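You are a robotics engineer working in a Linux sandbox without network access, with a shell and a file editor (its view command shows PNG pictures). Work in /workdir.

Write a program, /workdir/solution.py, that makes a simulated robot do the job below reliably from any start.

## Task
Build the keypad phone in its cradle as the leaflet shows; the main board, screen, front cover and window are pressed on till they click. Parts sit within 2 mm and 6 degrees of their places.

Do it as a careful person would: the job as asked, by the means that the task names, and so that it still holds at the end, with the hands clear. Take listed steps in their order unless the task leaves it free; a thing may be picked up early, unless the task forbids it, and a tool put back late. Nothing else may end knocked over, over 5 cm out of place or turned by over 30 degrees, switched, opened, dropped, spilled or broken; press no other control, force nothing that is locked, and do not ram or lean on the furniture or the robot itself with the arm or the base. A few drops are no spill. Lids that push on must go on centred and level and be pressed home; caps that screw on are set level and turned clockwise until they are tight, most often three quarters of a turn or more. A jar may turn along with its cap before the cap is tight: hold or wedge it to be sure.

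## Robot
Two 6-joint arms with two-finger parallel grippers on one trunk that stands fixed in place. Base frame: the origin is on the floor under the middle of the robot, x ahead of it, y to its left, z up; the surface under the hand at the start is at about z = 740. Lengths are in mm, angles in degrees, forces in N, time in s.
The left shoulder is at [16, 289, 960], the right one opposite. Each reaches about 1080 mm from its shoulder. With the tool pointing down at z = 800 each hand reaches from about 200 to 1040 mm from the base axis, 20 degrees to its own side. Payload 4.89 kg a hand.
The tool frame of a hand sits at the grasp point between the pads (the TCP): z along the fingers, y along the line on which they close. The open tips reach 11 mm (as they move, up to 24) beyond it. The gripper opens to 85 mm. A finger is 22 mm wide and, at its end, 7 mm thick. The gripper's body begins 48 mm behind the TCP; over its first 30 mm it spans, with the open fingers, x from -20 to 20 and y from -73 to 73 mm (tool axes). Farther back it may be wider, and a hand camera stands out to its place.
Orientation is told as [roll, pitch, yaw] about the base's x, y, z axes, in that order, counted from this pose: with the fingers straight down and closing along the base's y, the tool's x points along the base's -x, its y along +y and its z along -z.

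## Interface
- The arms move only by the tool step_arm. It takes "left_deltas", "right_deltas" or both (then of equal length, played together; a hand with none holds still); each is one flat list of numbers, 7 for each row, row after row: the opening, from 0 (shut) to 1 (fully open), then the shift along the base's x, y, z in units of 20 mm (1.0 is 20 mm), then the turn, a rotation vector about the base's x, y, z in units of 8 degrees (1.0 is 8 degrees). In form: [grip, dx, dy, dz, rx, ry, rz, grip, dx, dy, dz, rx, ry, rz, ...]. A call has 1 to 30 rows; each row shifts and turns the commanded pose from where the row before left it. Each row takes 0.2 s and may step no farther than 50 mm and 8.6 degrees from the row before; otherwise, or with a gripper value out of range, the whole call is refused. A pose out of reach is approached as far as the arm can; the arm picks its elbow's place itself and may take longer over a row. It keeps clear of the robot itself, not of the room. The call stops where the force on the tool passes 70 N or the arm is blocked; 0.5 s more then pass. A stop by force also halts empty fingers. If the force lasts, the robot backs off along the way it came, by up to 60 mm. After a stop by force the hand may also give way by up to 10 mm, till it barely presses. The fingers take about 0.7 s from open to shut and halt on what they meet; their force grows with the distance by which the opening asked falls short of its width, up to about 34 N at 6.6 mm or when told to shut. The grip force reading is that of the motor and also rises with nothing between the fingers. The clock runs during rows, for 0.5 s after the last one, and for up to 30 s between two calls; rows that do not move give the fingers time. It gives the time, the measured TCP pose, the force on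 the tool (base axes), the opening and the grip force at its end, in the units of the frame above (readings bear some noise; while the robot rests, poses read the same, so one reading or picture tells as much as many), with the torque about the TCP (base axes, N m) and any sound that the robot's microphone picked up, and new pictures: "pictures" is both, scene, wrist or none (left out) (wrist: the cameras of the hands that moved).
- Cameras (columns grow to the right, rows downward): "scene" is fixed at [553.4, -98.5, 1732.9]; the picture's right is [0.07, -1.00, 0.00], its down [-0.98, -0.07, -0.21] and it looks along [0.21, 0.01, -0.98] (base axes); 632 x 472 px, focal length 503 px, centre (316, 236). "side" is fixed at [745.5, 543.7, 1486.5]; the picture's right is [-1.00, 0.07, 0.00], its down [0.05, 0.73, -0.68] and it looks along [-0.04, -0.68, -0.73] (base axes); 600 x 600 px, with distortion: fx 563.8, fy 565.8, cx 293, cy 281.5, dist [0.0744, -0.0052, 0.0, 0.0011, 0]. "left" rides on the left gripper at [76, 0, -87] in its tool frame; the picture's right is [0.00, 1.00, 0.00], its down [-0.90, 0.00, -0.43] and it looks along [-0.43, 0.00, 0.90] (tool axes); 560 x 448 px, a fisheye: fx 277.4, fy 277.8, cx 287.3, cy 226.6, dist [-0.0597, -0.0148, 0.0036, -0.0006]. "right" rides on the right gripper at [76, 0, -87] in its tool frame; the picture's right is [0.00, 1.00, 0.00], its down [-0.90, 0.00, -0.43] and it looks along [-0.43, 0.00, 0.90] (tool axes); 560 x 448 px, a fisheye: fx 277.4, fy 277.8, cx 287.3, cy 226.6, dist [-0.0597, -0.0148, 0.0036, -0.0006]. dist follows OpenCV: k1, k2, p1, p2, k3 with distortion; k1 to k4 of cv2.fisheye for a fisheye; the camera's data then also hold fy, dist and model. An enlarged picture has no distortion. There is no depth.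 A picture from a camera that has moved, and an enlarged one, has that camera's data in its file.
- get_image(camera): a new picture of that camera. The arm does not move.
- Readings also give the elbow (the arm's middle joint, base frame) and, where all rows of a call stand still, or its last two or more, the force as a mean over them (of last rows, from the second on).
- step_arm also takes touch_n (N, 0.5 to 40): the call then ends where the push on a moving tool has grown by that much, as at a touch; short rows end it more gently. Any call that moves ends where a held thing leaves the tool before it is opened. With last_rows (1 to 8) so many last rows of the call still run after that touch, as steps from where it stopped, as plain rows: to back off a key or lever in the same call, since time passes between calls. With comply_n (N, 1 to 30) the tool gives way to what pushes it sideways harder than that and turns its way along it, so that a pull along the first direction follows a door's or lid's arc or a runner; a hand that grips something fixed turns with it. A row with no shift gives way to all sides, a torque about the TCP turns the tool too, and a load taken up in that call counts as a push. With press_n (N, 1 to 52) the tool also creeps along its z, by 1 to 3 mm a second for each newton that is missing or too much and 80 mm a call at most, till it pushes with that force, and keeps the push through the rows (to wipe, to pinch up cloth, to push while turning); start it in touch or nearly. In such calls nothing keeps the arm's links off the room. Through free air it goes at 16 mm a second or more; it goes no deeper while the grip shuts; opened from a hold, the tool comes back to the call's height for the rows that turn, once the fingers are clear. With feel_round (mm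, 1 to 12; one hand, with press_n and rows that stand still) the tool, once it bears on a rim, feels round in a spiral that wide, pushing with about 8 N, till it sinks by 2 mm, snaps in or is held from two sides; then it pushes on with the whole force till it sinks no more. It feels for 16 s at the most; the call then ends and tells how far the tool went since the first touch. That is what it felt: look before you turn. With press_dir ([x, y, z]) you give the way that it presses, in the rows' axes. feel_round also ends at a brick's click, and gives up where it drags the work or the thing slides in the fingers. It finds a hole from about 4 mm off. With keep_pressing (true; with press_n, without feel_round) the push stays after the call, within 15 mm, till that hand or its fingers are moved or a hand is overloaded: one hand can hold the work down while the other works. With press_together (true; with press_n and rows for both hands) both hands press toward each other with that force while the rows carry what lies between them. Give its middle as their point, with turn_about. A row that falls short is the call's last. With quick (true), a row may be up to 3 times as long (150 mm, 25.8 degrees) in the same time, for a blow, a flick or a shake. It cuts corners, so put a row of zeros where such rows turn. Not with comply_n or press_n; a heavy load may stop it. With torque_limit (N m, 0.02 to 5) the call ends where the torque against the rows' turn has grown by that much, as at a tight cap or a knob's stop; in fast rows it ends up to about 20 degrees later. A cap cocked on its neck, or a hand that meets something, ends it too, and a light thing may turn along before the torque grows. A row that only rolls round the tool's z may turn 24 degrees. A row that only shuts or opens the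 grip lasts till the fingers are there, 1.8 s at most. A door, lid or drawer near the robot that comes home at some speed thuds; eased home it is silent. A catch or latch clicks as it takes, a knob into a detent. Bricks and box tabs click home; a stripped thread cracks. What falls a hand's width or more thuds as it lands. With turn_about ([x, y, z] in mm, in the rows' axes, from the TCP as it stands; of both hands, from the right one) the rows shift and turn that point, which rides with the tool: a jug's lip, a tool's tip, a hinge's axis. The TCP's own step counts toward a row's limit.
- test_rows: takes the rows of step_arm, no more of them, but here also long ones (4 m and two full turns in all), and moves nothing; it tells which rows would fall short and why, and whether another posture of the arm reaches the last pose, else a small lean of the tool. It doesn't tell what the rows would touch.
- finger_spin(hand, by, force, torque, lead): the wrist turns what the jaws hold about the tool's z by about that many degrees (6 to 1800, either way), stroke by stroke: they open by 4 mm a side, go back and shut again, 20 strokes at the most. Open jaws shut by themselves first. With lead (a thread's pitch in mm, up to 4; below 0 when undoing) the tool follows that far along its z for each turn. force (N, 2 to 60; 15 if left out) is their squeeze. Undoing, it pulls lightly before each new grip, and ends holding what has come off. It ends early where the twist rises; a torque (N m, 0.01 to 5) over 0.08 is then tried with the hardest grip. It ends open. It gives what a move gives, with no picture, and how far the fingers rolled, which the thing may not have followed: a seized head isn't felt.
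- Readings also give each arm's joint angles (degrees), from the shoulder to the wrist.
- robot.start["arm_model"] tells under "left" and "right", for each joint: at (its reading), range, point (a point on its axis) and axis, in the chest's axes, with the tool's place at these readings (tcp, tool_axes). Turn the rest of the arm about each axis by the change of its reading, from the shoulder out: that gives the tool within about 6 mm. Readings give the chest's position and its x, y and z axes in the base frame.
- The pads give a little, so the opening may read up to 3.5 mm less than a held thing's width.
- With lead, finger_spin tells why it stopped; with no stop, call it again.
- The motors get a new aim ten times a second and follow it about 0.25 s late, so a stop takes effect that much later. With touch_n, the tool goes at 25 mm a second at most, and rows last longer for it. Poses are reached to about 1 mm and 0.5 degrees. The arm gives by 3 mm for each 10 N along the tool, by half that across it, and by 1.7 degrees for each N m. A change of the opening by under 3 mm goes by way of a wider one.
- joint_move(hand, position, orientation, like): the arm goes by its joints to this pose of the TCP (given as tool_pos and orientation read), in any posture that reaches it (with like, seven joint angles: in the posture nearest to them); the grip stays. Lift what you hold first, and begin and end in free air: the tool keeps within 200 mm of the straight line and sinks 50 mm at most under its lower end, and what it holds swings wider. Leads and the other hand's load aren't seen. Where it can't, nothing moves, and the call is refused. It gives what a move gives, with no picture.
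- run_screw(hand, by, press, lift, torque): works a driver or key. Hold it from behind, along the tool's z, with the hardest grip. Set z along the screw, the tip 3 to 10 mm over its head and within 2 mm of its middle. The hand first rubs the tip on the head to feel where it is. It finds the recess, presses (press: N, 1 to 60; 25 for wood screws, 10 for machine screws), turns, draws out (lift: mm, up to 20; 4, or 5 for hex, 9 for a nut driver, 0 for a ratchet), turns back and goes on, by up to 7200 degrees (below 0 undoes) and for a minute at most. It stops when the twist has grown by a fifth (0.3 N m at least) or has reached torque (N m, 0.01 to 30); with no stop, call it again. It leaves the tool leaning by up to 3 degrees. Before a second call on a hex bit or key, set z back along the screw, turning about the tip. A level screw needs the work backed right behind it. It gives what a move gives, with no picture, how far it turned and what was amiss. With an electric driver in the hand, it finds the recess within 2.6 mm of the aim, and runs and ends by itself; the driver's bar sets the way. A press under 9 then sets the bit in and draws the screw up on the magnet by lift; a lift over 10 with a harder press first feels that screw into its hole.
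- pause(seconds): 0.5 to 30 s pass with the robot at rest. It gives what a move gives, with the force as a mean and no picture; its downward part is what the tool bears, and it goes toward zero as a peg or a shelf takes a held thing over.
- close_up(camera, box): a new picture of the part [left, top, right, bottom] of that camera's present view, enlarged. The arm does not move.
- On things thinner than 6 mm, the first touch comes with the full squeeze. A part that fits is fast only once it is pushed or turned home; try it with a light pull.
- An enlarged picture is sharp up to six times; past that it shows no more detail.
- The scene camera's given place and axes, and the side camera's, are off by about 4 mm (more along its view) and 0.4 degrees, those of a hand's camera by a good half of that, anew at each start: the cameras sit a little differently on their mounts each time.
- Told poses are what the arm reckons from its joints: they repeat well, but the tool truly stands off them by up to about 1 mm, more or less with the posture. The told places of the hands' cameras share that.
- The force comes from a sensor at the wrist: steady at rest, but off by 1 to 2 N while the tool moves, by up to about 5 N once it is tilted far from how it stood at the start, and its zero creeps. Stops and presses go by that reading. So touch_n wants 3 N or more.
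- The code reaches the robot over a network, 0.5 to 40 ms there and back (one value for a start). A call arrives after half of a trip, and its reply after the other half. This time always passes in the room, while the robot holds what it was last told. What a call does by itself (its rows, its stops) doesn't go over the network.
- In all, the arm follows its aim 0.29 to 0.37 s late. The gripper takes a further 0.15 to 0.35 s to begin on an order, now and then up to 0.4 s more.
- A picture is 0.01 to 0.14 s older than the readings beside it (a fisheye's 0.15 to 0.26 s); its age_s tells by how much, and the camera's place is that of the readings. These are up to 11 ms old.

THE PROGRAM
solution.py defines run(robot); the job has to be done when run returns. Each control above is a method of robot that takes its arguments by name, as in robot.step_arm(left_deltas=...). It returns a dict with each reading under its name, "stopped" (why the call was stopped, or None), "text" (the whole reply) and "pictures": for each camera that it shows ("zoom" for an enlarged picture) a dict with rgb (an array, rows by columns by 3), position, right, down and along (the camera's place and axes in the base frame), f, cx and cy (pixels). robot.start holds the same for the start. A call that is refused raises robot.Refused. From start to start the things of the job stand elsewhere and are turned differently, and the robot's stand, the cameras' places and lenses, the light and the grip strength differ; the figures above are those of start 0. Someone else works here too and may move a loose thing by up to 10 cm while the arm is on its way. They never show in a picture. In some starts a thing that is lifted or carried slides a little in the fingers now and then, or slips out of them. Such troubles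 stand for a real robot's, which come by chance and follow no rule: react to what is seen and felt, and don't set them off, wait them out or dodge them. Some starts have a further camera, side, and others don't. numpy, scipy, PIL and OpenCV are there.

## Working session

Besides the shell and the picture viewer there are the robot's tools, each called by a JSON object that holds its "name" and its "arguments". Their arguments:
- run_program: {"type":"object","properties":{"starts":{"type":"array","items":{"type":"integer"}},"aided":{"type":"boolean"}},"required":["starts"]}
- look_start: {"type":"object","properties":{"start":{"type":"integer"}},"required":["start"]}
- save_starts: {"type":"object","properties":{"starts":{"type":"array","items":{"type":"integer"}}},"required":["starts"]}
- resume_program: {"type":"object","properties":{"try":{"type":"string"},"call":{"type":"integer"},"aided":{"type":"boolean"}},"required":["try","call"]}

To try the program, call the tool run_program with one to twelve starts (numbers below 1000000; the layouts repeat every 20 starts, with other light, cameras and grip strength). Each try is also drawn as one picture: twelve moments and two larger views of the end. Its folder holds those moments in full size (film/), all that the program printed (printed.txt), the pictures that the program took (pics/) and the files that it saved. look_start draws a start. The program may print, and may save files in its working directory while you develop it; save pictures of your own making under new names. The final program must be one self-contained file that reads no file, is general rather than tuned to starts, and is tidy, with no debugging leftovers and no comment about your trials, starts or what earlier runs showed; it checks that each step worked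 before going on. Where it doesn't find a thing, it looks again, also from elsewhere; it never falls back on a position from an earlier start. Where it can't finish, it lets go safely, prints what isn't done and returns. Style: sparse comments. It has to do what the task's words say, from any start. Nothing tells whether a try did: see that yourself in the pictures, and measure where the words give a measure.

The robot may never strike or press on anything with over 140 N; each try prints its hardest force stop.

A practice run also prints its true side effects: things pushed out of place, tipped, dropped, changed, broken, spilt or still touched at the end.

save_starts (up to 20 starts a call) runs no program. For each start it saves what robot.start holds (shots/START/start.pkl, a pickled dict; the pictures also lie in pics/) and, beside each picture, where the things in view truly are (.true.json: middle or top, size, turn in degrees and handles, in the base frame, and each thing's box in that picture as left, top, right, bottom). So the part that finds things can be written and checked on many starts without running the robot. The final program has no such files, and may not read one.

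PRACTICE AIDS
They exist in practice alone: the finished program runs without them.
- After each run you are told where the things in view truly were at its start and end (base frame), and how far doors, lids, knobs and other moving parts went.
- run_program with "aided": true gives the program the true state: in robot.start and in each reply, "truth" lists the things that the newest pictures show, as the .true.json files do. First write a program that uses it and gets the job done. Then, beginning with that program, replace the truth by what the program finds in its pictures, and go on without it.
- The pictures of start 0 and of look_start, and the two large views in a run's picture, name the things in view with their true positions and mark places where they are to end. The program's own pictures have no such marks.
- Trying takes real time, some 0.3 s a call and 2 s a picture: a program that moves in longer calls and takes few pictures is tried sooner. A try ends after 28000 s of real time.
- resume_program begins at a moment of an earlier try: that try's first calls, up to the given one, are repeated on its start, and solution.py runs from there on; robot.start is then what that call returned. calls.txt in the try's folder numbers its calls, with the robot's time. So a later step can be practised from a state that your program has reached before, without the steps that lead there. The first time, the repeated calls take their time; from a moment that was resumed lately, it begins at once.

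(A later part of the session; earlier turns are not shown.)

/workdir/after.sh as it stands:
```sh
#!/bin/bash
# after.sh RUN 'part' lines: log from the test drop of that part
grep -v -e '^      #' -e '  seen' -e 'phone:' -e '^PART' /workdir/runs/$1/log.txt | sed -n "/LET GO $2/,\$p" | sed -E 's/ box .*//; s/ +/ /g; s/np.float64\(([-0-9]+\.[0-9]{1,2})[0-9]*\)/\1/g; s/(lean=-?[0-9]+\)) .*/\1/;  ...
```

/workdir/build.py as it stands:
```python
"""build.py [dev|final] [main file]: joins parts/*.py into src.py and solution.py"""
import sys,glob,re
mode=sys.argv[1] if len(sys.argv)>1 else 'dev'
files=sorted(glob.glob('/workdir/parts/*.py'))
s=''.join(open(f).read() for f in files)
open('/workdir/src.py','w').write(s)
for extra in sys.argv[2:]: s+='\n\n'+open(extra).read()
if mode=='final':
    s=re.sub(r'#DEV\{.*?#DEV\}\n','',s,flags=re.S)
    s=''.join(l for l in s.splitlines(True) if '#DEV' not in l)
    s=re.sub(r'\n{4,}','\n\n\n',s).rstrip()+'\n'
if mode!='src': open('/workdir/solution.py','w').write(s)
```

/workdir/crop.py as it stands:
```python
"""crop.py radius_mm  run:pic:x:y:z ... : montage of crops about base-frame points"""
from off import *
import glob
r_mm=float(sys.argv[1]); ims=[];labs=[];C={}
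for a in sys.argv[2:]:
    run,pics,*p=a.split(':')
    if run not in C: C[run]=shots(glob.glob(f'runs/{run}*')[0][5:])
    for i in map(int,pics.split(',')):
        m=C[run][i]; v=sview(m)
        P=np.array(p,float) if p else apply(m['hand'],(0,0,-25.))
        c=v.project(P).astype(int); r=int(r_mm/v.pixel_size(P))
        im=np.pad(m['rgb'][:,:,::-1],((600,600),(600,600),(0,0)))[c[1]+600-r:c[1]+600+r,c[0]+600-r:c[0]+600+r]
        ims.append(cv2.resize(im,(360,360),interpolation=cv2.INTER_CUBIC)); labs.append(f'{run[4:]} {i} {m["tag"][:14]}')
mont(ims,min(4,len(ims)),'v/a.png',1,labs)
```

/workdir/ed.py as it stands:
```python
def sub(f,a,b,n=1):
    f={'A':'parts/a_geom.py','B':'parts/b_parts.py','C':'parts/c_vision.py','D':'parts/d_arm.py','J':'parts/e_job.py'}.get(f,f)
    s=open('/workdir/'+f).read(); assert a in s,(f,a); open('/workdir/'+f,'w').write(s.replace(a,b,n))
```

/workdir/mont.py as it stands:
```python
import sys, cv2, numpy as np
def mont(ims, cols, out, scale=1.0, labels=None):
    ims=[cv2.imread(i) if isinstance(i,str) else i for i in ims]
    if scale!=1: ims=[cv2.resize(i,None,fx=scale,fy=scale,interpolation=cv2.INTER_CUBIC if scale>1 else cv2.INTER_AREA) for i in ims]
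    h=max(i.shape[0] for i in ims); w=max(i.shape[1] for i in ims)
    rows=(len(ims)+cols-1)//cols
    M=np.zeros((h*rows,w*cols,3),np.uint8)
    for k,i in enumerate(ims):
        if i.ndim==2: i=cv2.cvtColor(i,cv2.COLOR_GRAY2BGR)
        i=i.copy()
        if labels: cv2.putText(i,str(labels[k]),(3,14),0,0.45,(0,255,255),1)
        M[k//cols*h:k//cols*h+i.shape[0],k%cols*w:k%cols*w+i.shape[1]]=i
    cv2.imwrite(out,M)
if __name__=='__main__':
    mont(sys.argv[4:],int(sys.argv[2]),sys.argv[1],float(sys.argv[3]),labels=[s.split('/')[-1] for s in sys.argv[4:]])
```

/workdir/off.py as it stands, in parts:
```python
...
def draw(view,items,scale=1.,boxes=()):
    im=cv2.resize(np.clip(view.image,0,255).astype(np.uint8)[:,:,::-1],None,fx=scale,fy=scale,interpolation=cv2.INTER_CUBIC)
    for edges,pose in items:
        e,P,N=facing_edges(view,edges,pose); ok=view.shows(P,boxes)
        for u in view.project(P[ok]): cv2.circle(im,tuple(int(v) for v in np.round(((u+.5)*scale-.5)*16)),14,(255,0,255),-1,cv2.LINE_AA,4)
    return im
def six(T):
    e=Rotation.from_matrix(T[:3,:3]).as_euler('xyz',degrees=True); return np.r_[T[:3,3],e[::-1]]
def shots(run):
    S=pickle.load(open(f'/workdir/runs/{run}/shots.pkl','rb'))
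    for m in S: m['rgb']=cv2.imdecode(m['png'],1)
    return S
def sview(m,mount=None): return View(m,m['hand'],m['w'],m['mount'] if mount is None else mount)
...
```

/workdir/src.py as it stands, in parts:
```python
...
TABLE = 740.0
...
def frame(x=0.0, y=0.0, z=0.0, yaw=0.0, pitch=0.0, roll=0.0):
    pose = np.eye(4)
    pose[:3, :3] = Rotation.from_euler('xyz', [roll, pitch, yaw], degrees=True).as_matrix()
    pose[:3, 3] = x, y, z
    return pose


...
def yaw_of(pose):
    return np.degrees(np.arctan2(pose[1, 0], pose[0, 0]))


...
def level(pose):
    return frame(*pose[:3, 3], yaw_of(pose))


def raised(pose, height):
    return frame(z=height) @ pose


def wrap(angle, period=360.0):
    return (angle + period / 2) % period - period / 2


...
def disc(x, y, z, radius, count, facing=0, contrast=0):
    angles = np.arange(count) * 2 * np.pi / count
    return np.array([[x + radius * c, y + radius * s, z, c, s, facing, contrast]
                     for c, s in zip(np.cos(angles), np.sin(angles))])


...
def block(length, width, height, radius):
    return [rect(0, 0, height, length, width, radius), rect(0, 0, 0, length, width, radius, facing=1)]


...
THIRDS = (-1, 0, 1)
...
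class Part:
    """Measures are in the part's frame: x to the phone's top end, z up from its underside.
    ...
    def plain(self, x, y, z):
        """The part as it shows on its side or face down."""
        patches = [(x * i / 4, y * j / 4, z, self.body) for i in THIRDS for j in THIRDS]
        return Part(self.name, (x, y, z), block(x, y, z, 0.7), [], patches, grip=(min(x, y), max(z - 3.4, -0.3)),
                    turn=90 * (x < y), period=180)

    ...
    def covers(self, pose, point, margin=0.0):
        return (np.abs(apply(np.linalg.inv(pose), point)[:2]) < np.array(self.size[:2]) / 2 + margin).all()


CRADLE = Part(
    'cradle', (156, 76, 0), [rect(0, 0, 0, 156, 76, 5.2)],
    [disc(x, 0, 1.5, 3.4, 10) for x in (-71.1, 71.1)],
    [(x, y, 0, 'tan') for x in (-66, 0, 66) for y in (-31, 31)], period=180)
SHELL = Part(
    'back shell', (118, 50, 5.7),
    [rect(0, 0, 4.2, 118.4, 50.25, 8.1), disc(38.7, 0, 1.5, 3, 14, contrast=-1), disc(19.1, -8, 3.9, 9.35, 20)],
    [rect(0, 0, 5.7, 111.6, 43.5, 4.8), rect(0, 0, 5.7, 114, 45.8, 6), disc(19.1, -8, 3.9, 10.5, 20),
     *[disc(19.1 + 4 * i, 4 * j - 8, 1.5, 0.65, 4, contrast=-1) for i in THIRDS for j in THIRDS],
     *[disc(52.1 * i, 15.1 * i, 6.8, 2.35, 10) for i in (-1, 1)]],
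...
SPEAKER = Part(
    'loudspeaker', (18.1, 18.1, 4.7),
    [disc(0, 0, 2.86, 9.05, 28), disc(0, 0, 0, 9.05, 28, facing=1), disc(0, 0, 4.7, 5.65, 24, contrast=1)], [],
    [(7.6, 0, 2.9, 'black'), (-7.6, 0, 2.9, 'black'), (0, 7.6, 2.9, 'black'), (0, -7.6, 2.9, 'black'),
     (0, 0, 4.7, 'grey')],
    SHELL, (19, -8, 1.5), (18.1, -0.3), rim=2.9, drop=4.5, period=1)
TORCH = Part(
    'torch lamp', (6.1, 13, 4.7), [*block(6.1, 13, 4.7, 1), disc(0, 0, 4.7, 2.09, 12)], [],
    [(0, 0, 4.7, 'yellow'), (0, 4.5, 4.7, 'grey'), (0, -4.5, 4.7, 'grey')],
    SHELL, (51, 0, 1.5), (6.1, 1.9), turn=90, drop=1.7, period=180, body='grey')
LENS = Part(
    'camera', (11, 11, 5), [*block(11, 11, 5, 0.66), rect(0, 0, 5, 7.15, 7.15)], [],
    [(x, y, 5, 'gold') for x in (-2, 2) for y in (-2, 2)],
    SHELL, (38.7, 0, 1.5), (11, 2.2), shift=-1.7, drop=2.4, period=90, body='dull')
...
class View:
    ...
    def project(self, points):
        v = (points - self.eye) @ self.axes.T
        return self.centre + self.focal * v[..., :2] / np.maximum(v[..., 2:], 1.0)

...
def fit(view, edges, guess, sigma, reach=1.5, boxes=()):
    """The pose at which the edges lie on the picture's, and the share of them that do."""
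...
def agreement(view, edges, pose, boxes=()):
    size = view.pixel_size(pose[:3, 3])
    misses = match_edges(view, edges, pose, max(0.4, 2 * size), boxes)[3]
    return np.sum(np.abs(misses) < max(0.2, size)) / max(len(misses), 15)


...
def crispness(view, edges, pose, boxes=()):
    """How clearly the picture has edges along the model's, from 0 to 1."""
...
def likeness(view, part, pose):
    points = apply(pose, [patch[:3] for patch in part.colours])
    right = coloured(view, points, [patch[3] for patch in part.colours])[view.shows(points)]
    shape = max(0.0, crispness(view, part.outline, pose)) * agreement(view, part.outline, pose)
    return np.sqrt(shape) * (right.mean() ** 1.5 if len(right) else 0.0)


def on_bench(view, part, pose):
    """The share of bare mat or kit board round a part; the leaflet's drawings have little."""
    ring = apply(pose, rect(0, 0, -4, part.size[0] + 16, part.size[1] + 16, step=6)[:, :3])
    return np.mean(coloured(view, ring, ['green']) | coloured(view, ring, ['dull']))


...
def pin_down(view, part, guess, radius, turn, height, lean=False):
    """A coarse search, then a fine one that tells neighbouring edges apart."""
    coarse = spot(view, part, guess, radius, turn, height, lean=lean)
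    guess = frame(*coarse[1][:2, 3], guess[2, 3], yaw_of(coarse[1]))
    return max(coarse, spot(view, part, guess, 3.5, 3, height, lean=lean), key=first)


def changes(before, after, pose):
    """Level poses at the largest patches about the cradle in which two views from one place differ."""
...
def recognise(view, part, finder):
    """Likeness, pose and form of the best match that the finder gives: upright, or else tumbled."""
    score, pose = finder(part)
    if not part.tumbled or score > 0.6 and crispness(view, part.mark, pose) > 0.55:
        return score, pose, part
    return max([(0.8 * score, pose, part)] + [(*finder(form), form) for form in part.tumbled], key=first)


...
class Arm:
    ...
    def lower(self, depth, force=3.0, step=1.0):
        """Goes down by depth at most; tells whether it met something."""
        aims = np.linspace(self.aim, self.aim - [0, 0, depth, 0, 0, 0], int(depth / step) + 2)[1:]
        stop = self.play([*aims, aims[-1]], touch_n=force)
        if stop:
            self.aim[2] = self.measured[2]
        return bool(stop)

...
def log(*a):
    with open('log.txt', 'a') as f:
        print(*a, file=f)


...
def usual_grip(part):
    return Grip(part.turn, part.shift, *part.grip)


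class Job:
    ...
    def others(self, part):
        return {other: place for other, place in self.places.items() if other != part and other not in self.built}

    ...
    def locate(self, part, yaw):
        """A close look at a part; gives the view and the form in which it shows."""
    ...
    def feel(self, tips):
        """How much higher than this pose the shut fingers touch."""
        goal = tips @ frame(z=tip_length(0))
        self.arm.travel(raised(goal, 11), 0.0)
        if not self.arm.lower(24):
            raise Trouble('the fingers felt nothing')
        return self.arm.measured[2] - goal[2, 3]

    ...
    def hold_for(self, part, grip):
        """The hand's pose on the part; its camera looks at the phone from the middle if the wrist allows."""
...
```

View /workdir/v/a.png

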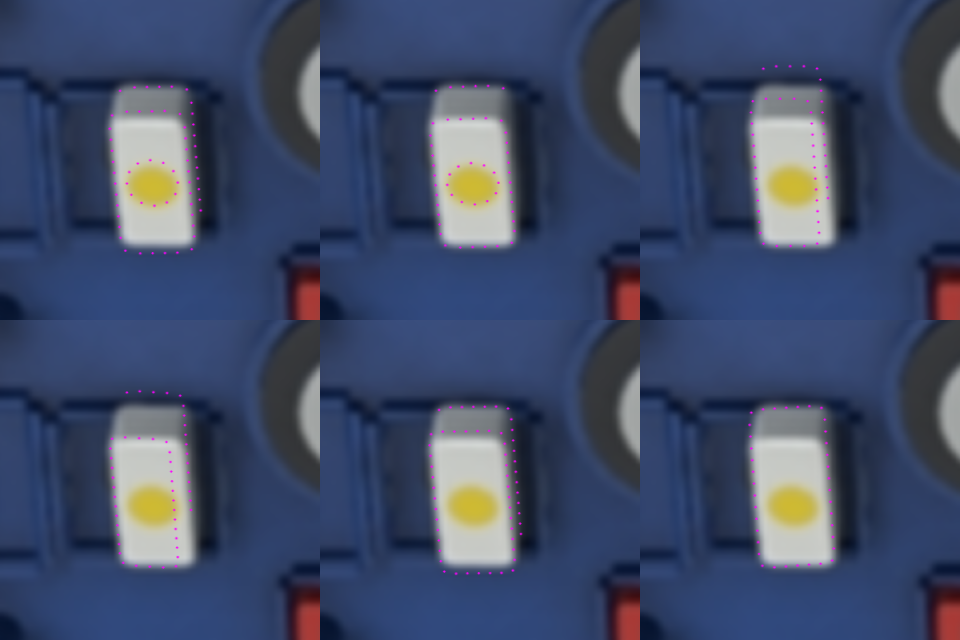

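```bash
cd /workdir; for s in 41 2 7; do echo == $s; ./after.sh 039_start$s 'back shell' 60 | sed '/LET GO battery/,$d' | grep -v -e 'in hand' | head -26; done
```

```text
== 41
 LET GO back shell 42 mm before the seat
TROUBLE test drop <23>
 changes [([740.0, -90.4, 752.3])]
 seek back shell 0.7 [698.9 -78.9 749.7 -65.5 -4.5 13.6] 2 <24>
 locate back shell 0.6 [699.6 -80.8 749.7 -67.1 0 0. ] 
 felt 2.7 pose [699.4 -80.2 752.5 -67.2 0 0. ] 0.34
 grip Grip(turn=0, shift=0, width=50, tips=1.3, lean=0) <25>
 open fingers 0.3 [ 0.1 0.1 -22.2 -0.2 0 -0.1 ] 
TROUBLE the fingers missed the back shell <26>
 locate back shell 0.8 [691.2 -80.6 749.7 -71.8 -4.5 12.0] 
 felt -0.3 pose [691.2 -80.7 749.4 -71.8 -4.5 12.0] 0.86
 grip Grip(turn=0, shift=-20, width=50, tips=0.7, lean=0) <27> <28>
 open fingers 0.9 [ 19.6 -0.3 -21.1 -0.1 -0.0 -0.0]  <29>
 locate back shell 0.9 [ 580.5 -140.3 739.7 89.3 0 -0. ] 
 felt -0.0 pose [ 580.5 -140.3 739.6 89.3 0 -0. ] 0.98
 grip Grip(turn=0, shift=0, width=50, tips=1.3, lean=0) <30>
 open fingers 0.9 [ 0.4 0.1 -22.0 0.0 -0.1 0.1 ] 
TROUBLE stopped in row 19 (right hand): the held thing left the tool <31>
 changes [([740.0, -90.4, 752.3])]
 seek back shell 0.8 [ 668.3 -114.8 747.8 -4.2 -8.6 -0.4 ] 2 <32>
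 locate back shell 0.6 [ 670.5 -114.0 748.1 -2.6 0 0. ] 
 felt 0.4 pose [ 670.5 -114.1 748.6 -2.8 0 0. ] 0.51
 grip Grip(turn=0, shift=0, width=50, tips=1.3, lean=0) <33>
 open fingers 0.4 [ -0.4 0.2 -22.0 0.3 0.1 0.1 ]  <34>
 DOWN back shell False [-0.4 -0.3 0.4 0.0 0.2 0 ] F [0.2 0.1 0 ] <37>
 INSPECT back shell 0.9 0.8 [-0.3 -0.4 0 ]
== 2
 LET GO back shell 44 mm before the seat
TROUBLE test drop <23>
 changes [([639.7, -40.5, 752.6])]
 seek back shell 0.8 [594.1 -46.9 749.5 -76.6 -4.2 15.5] 2 <24>
 locate back shell 0.5 [593.9 -49.4 742.8 -77.3 0 0. ] 
 felt 8.1 pose [593.7 -47.3 751.0 -77.0 0 0. ] 0.28
 grip Grip(turn=0, shift=0, width=50, tips=1.3, lean=0) <25>
 open fingers 0.2 [ -0.5 -0.0 -22.0 0.0 -0.2 0.2 ] 
TROUBLE the fingers missed the back shell <26>
 locate back shell 0.5 [593.7 -48.8 743.5 -77.4 0 -0. ] 
 felt 7.2 pose [593.5 -46.8 750.8 -77.3 0 -0. ] 0.29
 grip Grip(turn=0, shift=-20, width=50, tips=1.0, lean=0) <27> <28>
 open fingers 0.3 [ 20.0 -0.6 -21.7 -0.4 0.1 0 ]  <29>
 locate back shell 0.0 [740. -20. 740. -89.7 0 0. ]  <30>
 changes [([639.7, -40.5, 752.6])] <31>.. <39>
 seek back shell 0.7 [593.8 -47.0 749.5 -76.8 -4.2 15.8] 11
TROUBLE the back shell was not where it had been <40>
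 locate back shell 0.5 [593.5 -48.8 742.9 -77.4 0 -0. ] 
 felt 8.1 pose [593.4 -46.7 751.1 -77.4 0 -0. ] 0.3
 grip Grip(turn=0, shift=0, width=50, tips=1.3, lean=0) <41>
 open fingers 0.2 [ -0.1 0.1 -21.8 -0.2 0.1 0.1 ] 
TROUBLE the fingers missed the back shell <42>
 locate back shell 0.5 [593.6 -50.4 744.0 -77.5 0 0. ] 
 felt 6.7 pose [593.4 -48.3 750.8 -77.8 0 0. ] 0.27
 grip Grip(turn=0, shift=-20, width=50, tips=1.0, lean=0) <43> <44>
 open fingers 0.2 [ 20.0 -0.2 -22.0 -0.0 0.1 0.3 ] 
== 7
 LET GO back shell 12 mm before the seat
TROUBLE test drop <23>
 changes [([740.5, -90.5, 753.6])]
 seek back shell 0.7 [ 722.1 -91.9 755.0 -110.7 -1.3 -3.7] 2 <24>
 locate back shell 0.7 [ 722.1 -91.9 755.7 -111.0 -1.6 -4.4] 
 felt 0.1 pose [ 722.1 -91.9 755.8 -111.0 -1.6 -4.4] 0.9
 grip Grip(turn=0, shift=0, width=50, tips=1.3, lean=0) <25>
 open fingers 0.9 [ 0.1 -0.1 -22.3 -179.8 0.1 -0.1] 
TROUBLE the fingers missed the back shell <26>
 locate back shell 0.8 [ 721.2 -91.5 755.3 -110.9 -1.6 -4.4 ] 
 felt 0.5 pose [ 721.2 -91.5 755.8 -110.9 -1.6 -4.4 ] 0.86
 grip Grip(turn=0, shift=-20, width=50, tips=0.7, lean=0) <27> <28>
 open fingers 0.9 [-19.6 -0.0 -21.6 179.9 -0.1 0.1 ] 
TROUBLE stopped in row 19 (right hand): the held thing left the tool <29>
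 seek back shell 0.8 [630. -90.2 740.3 164.3 0 -0. ] 2 <30>
 locate back shell 0.8 [630.0 -90.4 740.5 164.3 0 -0. ] 
 felt 0.3 pose [630.0 -90.4 740.9 164.3 0 -0. ] 0.91
 grip Grip(turn=0, shift=0, width=50, tips=1.3, lean=0) <31>
 open fingers 0.9 [ 0.0 -0.3 -22.0 -179.9 -0.1 0 ]  <32>
 DOWN back shell False [ 0.2 -0.0 0.5 0.0 -0.2 -0.2] F [-0.6 0.9 0.1] <35>
 INSPECT back shell 0.8 0.6 [0.2 0.0 0.0]
 TAP back shell 0.3 False <36>
 locate battery 0.9 [738.7 118.8 751.0 -82.2 0 -0. ] 
 felt 0.2 pose [738.7 118.7 751.3 -82.2 0 -0. ] 0.87
 grip Grip(turn=0, shift=0, width=34, tips=1.8, lean=0) <37>
 open fingers 0.9 [ 0.3 -0.5 -24.6 -179.9 0 0.3 ] 
```

```bash
cd /workdir; for s in 7 41; do sed -n '/LET GO back shell/,/LET GO battery/p' runs/039_start$s/log.txt | grep -B3 -A0 -e 'TROUBLE the fingers missed' -e 'TROUBLE stopped' | cut -c1-230 | sed -E 's/ +/ /g' | head -10; done; python3 crop.py 70 039_start7:24,25,27,29 039_start41:24,25,30,31
```

```text
 open fingers 0.9 [ 0.13 -0.12 -22.34 -179.89 0.19 -0.15] 
 #76 r t=167.6 n=3 at [724.1 -92. 779.4 68.9 1.4 4.7] err [ 0.2 0. 1.4 -0.1 -0.2 0.2] F [-1.4 0.2 3.5] o=46.5 w=48.0 g=7.6 
 #77 r t=169.3 n=3 at [723.9 -92. 777.9 68.9 1.7 4.3] err [ 0. 0. -0.1 -0.1 0.1 -0.2] F [-0.5 0.3 0. ] o=59.0 w=59.7 g=0.1 
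TROUBLE the fingers missed the back shell
--
 #89 r t=192.6 n=3 at [730.1 -73.2 776.9 69.1 1.5 4.5] err [-0. -0.3 0.2 0.1 -0.1 0.1] F [-0.8 0.7 -0.1] o=46.5 w=50.1 g=13.2 
 #90 r t=194.3 n=5 at [730.3 -73.2 788.7 69. 1.5 4.5] err [ 0.2 -0.3 -0. -0. -0.1 0.1] F [-0.5 0.6 0.2] o=46.5 w=50.1 g=13.7 
 #91 r t=198.5 n=25 at [ 618.1 -107.9 795.4 -49. 0.5 1.2] err [38. 11.8 26.8 40.8 0.5 1.2] F [-1.4 0.9 0.6] o=46.5 w=47.7 g=0.1 stopped in row 19 (right hand): the held thing left the tool; the commanded pose i
TROUBLE stopped in row 19 (right hand): the held thing left the tool
--
 open fingers 0.33 [ 0.12 0.18 -22.29 -0.22 -0. -0.1 ] 
 #74 r t=158.3 n=3 at [699.4 -80.2 774.9 -67.1 0. 0.1] err [0. 0. 0.3 0.1 0. 0.1] F [-0.3 0. 0.2] o=46.5 w=47.2 g=0.1 
 #75 r t=159.9 n=3 at [699.4 -80.2 774.8 -67.1 0. 0.1] err [0. 0. 0.2 0.1 0. 0.1] F [-0.1 0.4 0.5] o=59.0 w=59.1 g=0.2 
TROUBLE the fingers missed the back shell
--
 #101 r t=210.6 n=3 at [ 580.9 -140. 761.8 89.3 0.1 -0.1] err [ 0.3 0.3 0.1 -0.1 0.1 -0.1] F [-0.6 0.1 0.7] o=46.5 w=50.0 g=9.2 
 #102 r t=212.2 n=5 at [ 580.9 -140.1 773.3 89.3 0.1 -0.1] err [ 0.3 0.2 -0.4 -0.1 0.1 -0.1] F [-0.5 0.1 -0.2] o=46.5 w=50.0 g=9.7 
 #103 r t=216.5 n=26 at [ 697.4 -103.1 797. -41.7 0. -0.2] err [-42.6 -13.1 15.6 48.3 -0. -0.2] F [-0.2 0.3 -0.1] o=46.5 w=46.7 g=0.1 stopped in row 19 (right hand): the held thing left the tool; the commanded
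TROUBLE stopped in row 19 (right hand): the held thing left the tool
```

View /workdir/v/a.png

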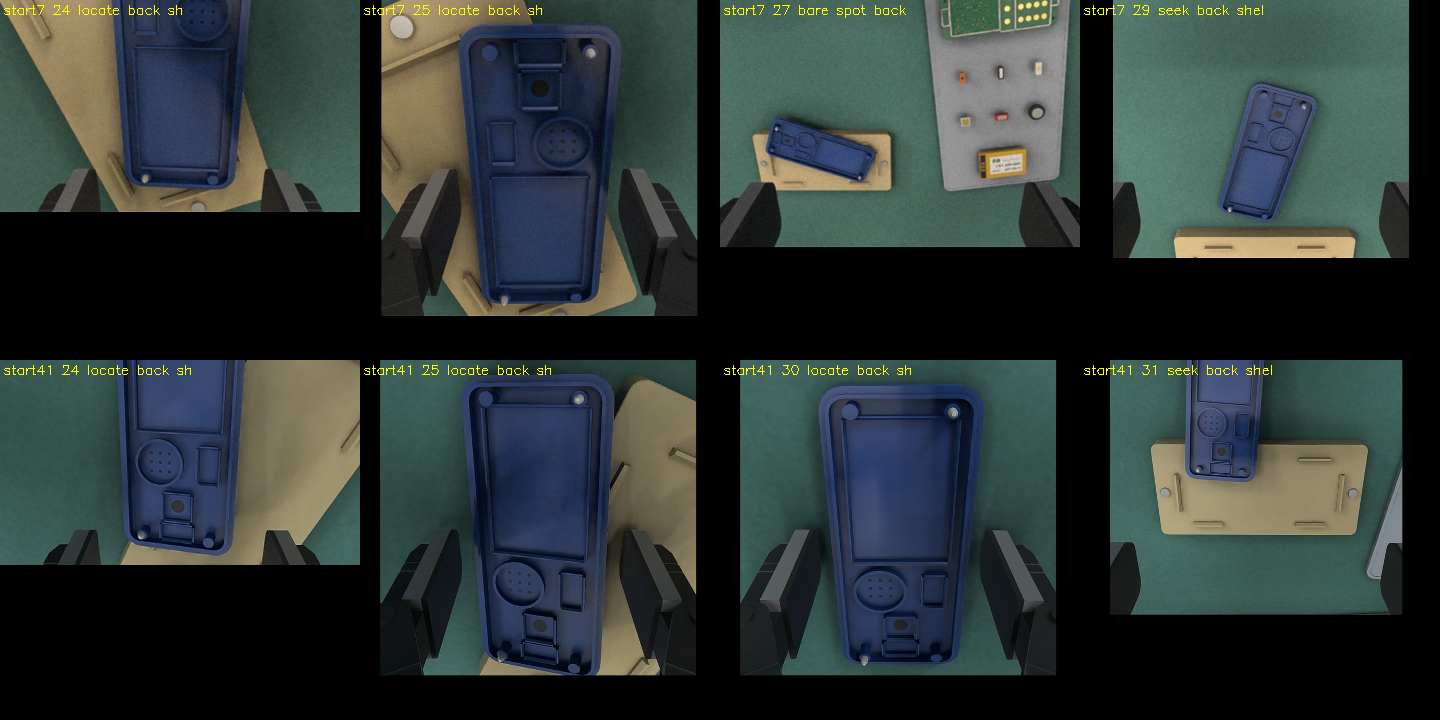

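```bash
cd /workdir; cp -r parts parts_039; cat > e1.py <<'E'
from ed import sub
sub('C','''    best = 0.0, guess
    for pose in poses:
        if any(other.covers(place, pose[:3, 3]) for other, place in (taken or {}).items()):
            continue
        pose = fit(view, part.outline, pose, sigma, 2 * cell)[0]
        score = likeness(view, part, pose)
        if lean and not part.small and score < 0.8:
            aslant = fit(view, part.edges, pose, (3, 3, 5, 3, 8, 8), 3.0)[0]
            score, pose = max((score, pose), (likeness(view, part, aslant) - 0.1, aslant), key=first)
        if taken is not None:
            score *= min(1.0, on_bench(view, part, pose) + 0.35)
        if score > best[0]:
            best = score, pose
    return best
''','''    matches = []
    for pose in poses:
        if any(other.covers(place, pose[:3, 3]) for other, place in taken or ()):
            continue
        pose = fit(view, part.outline, pose, sigma, 2 * cell)[0]
        matches.append((likeness(view, part, pose), pose))
    if lean and matches and max(map(first, matches)) < 0.8:
        matches += [aslant(view, part, pose, 0, 0) for _, pose in matches]
        pose = level(max(matches, key=first)[1])
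        matches += [aslant(view, part, pose, i, j) for i in THIRDS for j in THIRDS if i or j]
    if taken is not None:
        matches = [(score * min(1.0, on_bench(view, part, pose) + 0.35), pose) for score, pose in matches]
    return max([(0.0, guess)] + matches, key=first)
''')
sub('C','''def spot(view''','''def aslant(view, part, pose, pitch, roll):
    """Likeness and pose of a part that leans on something; pitch and roll are the signs of a first guess."""
    angles = np.minimum(13, 600 / np.array(part.size[:2])) * (pitch, roll)
    guess = pose @ frame(0, 0, part.size[2], 0, *angles) @ frame(z=-part.size[2])
    pose = fit(view, part.edges, guess, (3, 3, min(5, part.radius / 3), part.turning, 8, 8), min(3, part.radius / 6))[0]
    return likeness(view, part, pose) - 0.1, pose


def spot(view''')
sub('C','''With taken, the places of other things, it must''','''With taken, other things and their places, it must''')
sub('C','''def changes(before, after, pose):
    """Level poses at the largest patches about the cradle in which two views from one place differ."""''','''def changes(before, after, pose):
    """Level poses at the large patches about the cradle in which two views from one place differ."""''')
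sub('C','''for patch in patches[:3]]''','''for patch in patches if len(patch) > 0.6 * len(patches[0])]''')
sub('B','''        self.tumbled = [self.plain(*size) for size in ((x, z, y) if x >= y else (z, y, x), self.size) if self.body]
''','''        sizes = [self.size] if self.round else [(x, z, y) if x >= y else (z, y, x), self.size]
        self.tumbled = [self.plain(*size) for size in sizes if self.body]
''')
sub('B','''        self.turning = 0.02 if self.period < 5 else 3.0  # how far''','''        self.round = self.period < 5
        self.turning = 0.02 if self.round else 3.0  # how far''')
sub('B','''        return Part(self.name, (x, y, z), block(x, y, z, 0.7), [], patches, grip=(min(x, y), max(z - 3.4, -0.3)),
                    turn=90 * (x < y), period=180)''','''        outline = block(x, y, z, 0.7)
        if self.round:
            outline = [disc(0, 0, z, x / 2, 36, contrast=-1), disc(0, 0, z - self.rim, x / 2, 28, facing=1)]
        return Part(self.name, (x, y, z), outline, [], patches, grip=(min(x, y), max(z - 3.4, -0.3)),
                    turn=90 * (x < y), period=self.period if x == y else 180)''')
sub('B','rim=2.9, drop=4.5, period=1)',"rim=2.9, drop=4.5, period=1, body='coal')")
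sub('J','if part.period > 5]','if not part.round]')
sub('J','(0, 45, 90, 135) if part.period < 5 else','(0, 45, 90, 135) if part.round else')
sub('J','''        stands = {other: home for other, home in self.homes.items() if other != part and other.small}
        options['taken'] = self.others(part) | stands
''','''        stands = [(other, home) for other, home in self.homes.items() if other != part and other.small]
        options['taken'] = [*self.others(part).items(), *stands, *((part, lead) for lead in self.leads[1:][-3:])]
''')
sub('J','''        self.tried = []          # what has failed on that part as it lies
''','''        self.tried = []          # what has failed on that part as it lies
        self.leads = []          # where it was lost, and where it has been taken to lie since
''')
sub('J','''        last = self.places[part]
        matches = [(0.0, last)]
''','''        self.leads.append(self.places[part])
        last = self.leads[0]
        matches = [(0.0, last)]
''')
sub('J','height=3, lean=True))','height=3, lean=not part.small))')
sub('J','''        reach, matches = (8, 180) if part.tumbled else (12, 12), []
''','''        reach, matches = (8, 180) if part.tumbled else (12, 12), []
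        lean = part in self.homes if part.small else part is not CRADLE
''')
sub('J','''            matches.append(recognise(view, part, lambda form: pin_down(
                view, form, raised(last, height), *reach, 4.0, lean=part is not CRADLE)))
''','''            guess = raised(last, height)
            matches.append(recognise(view, part, lambda form: pin_down(view, form, guess, *reach, 4.0, lean)))
''')
sub('J','''        self.places[part] = pose @ frame(yaw=wrap(turn, form.period) - turn)
        return view, form
''','''        self.places[part] = pose @ frame(yaw=wrap(turn, form.period) - turn)
        self.leads = []
        return view, form
''')
sub('J','''        if not self.arm.lower(24):
''','''        if not self.arm.lower(max(24, tips[2, 3] + 11 - TABLE)):
''')
sub('J','''        yaw = yaw_of(self.hold_for(part, usual_grip(part)))
        view, form = self.locate(part, yaw_of(self.places[part]) + yaw)
        pose = self.places[part]
        if form.small and form.grip[0] < 0.6 * max(form.size[:2]):  # a narrow part rests steadier under crossed tips
            yaw = form.turn + 90 + 180 * (abs(wrap(yaw_of(pose) + form.turn + 90)) > 90)
        excess = self.feel(pose @ frame(*form.feel, yaw))
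''','''        view, form = self.locate(part, yaw_of(self.places[part] @ self.hold_for(part, usual_grip(part))))
        pose, grip = self.places[part], usual_grip(form)
        if form.small and grip.width < 0.6 * max(form.size[:2]):  # a narrow part rests steadier under crossed tips
            grip = grip._replace(turn=90 - grip.turn)
        excess = self.feel(pose @ frame(*form.feel, yaw_of(self.hold_for(form, grip))))
''')
sub('J','''        self.places[part], share = fit(view, form.edges, frame(*ray * excess / ray[2]) @ pose, form.flat)
''','''        pose = frame(*ray * excess / ray[2]) @ pose
        if part.tumbled and abs(excess) > 2.5:  # at the wrong height, one form can pass for another
            top = level(pose @ frame(z=form.size[2]))
            _, pose, form = recognise(view, part, lambda form: spot(
                view, form, raised(top, -form.size[2]), 4, height=0.3, lean=part in self.homes))
            log('  again', round(_, 2), '' if form is part else form.size)  #DEV
        self.places[part], share = fit(view, form.edges, pose, form.flat)
''')
E
python3 e1.py; python3 build.py src; cat > t1.py <<'E'
from off import *
def loc(run,i,part,last,lean=True):
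    v=sview(shots(run)[i]); t=time.time()
    reach, matches = (8, 180) if part.tumbled else (12, 12), []
    for height in (0,7,-7):
        g=raised(last,height)
        matches.append(recognise(v, part, lambda form: pin_down(v, form, g, *reach, 4.0, lean)))
        if matches[-1][0]>.8: break
    s,p,f=max(matches,key=first); print(run,i,round(s,2),six(p),'' if f is part else f.size,round(time.time()-t,1),'s')
loc('039_start41',24,SHELL,frame(698.9,-78.9,749.7,-65.5))
loc('039_start41',32,SHELL,frame(668.3,-114.8,747.8,-4.2))
loc('039_start2',24,SHELL,frame(594.1,-46.9,749.5,-76.6))
loc('039_start7',24,SHELL,frame(722.1,-91.9,755,-110.7))
loc('039_start41',85,TORCH,frame(741,-126.8,753.8,-90))
loc('039_start7',64,SPEAKER,frame(689,25,743,-90))
loc('039_start2',122,LENS,frame(652.1,-77.6,747,172.7))
S=shots('039_start7')
for i in (64,65):
    v=sview(S[i]); r=recognise(v,SPEAKER,lambda f:spot(v,f,frame(690,40,748),90,height=3,taken=[])); print(r[0],six(r[1]),r[2].size,r[2] is SPEAKER)
E
python3 t1.py
```

```text
039_start41 24 0.62 [699.69 -80.79 749.89 -67.13  -0.     0.  ]  1.3 s
039_start41 32 0.71 [ 669.28 -114.07  747.82   -4.26   -8.14   -0.  ]  1.3 s
039_start2 24 0.5 [594.17 -49.23 743.59 -76.62  -0.    -0.  ]  1.5 s
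039_start7 24 0.79 [ 722.1   -91.99  755.74 -111.06   -1.61   -4.41]  1.5 s
039_start41 85 0.88 [ 742.31 -128.24  748.22  -89.87   -4.15   -9.79]  0.2 s
039_start7 64 0.84 [690.22  25.7  740.06 -90.5    3.38  12.86] (18.1, 18.1, 4.7) 0.6 s
039_start2 122 0.88 [652.19 -77.53 747.61 172.25  -0.     0.  ] (11, 11, 5) 0.6 s
0.7462930868375799 [687.94  25.32 743.84  -0.5   -0.     0.  ] (18.1, 18.1, 4.7) False
0.6700738673271128 [685.79  29.1  747.37  -0.5   -0.    -0.  ] (18.1, 18.1, 4.7) False
```

```bash
cd /workdir; cat > t2.py <<'E'
from off import *
ims=[]
for run,i,part,g in (('039_start41',24,SHELL,frame(698.9,-78.9,749.7,-65.5,-4.5,13.6)),('039_start2',24,SHELL,frame(594.1,-46.9,749.5,-76.6,-4.2,15.5))):
    v=sview(shots(run)[i]); p,sh=fit(v,part.edges,g,(3,3,5,3,8,8),3)
    print(run,'from seek',round(likeness(v,part,p),2),round(sh,2),six(p), crispness(v,part.outline,p), agreement(v,part.outline,p))
    s,l=spot(v,part,level(g),12,12,4.0); print(' level',round(s,2),six(l),agreement(v,part.edges,l))
    for a in THIRDS:
        for b in THIRDS:
            s,q=aslant(v,part,l,a,b); print('   ',a,b,round(s,2),six(q),round(agreement(v,part.edges,q),2))
    ims+= [draw(v,[(part.edges,p)],1),draw(v,[(part.edges,l)],1)]
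S=shots('039_start7'); f=SPEAKER.tumbled[0]
for i in (64,65):
    v=sview(S[i]); s,p=spot(v,f,frame(689,25,741),8,height=2,lean=True); print(s,six(p))
    c=v.project(p[:3,3]).astype(int)*5; ims.append(draw(v,[(f.edges,p)],5)[c[1]-220:c[1]+220,c[0]-220:c[0]+220])
mont(ims,3,'v/a.png',.9,['']*6)
E
python3 t2.py
```

```text
039_start41 from seek 0.95 0.92 [698.32 -78.83 751.37 -65.97  -6.4   13.82] 0.9084653525516905 0.9913793103448276
 level 0.56 [699.26 -80.65 747.75 -67.06  -0.    -0.  ] 0.42058823529411765
    -1 -1 0.46 [698.55 -80.56 745.46 -66.13  -7.54  -9.44] 0.59
    -1 0 0.52 [698.89 -79.92 747.44 -66.45  -9.77   9.69] 0.62
    -1 1 0.56 [699.22 -79.68 747.82 -66.6   -9.71  13.42] 0.64
    0 -1 0.5 [698.44 -80.36 745.46 -65.99  -5.27  -9.82] 0.61
    0 0 0.49 [698.81 -80.04 747.59 -66.55  -3.51   2.4 ] 0.51
    0 1 0.32 [699.63 -79.95 748.97 -67.06  -2.95  14.49] 0.42
    1 -1 0.41 [698.3  -80.19 745.75 -66.95   0.05 -11.77] 0.51
    1 0 0.4 [698.96 -80.27 747.62 -67.41   2.73   2.4 ] 0.42
    1 1 0.23 [699.57 -80.21 749.43 -66.68   4.61  10.  ] 0.4
039_start2 from seek 0.87 0.86 [593.62 -46.82 749.84 -76.6   -4.02  15.91] 0.8008091367524246 0.9482758620689655
 level 0.36 [595.43 -47.13 749.22 -79.73  -0.     0.  ] 0.3176470588235294
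    -1 -1 0.28 [594.67 -47.41 746.38 -79.46  -5.88  -2.13] 0.4
    -1 0 0.33 [595.28 -47.2  748.3  -79.68  -4.6    9.23] 0.43
    -1 1 0.36 [596.06 -47.17 747.75 -80.04  -4.88  11.67] 0.4
    0 -1 0.24 [594.6  -47.13 747.2  -79.47  -2.71  -4.9 ] 0.37
    0 0 0.28 [595.37 -47.39 749.33 -79.56  -0.11   8.64] 0.35
    0 1 0.35 [596.06 -47.18 749.6  -79.9   -1.66  13.52] 0.37
    1 -1 0.23 [594.22 -47.17 748.23 -79.24   4.32  -8.11] 0.38
    1 0 0.22 [595.11 -47.01 749.73 -79.88   3.92  -0.91] 0.34
    1 1 0.17 [596.09 -46.81 748.93 -79.52   4.47   9.61] 0.33
0.8395221990422509 [690.28  25.71 739.96  -0.5  -13.18   3.4 ]
0.7489899041843053 [689.19  25.75 740.26  -1.39  -9.19  -7.77]Traceback (most recent call last):
  File "/workdir/t2.py", line 15, in <module>
    mont(ims,3,'v/a.png',.9,['']*6)
    ~~~~^^^^^^^^^^^^^^^^^^^^^^^^^^^
  File "/workdir/mont.py", line 4, in mont
    if scale!=1: ims=[cv2.resize(i,None,fx=scale,fy=scale,interpolation=cv2.INTER_CUBIC if scale>1 else cv2.INTER_AREA) for i in ims]
                      ~~~~~~~~~~^^^^^^^^^^^^^^^^^^^^^^^^^^^^^^^^^^^^^^^^^^^^^^^^^^^^^^^^^^^^^^^^^^^^^^^^^^^^^^^^^^^^^^^
cv2.error: OpenCV(4.12.0) /io/opencv/modules/imgproc/src/resize.cpp:4208: error: (-215:Assertion failed) !ssize.empty() in function 'resize'
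```

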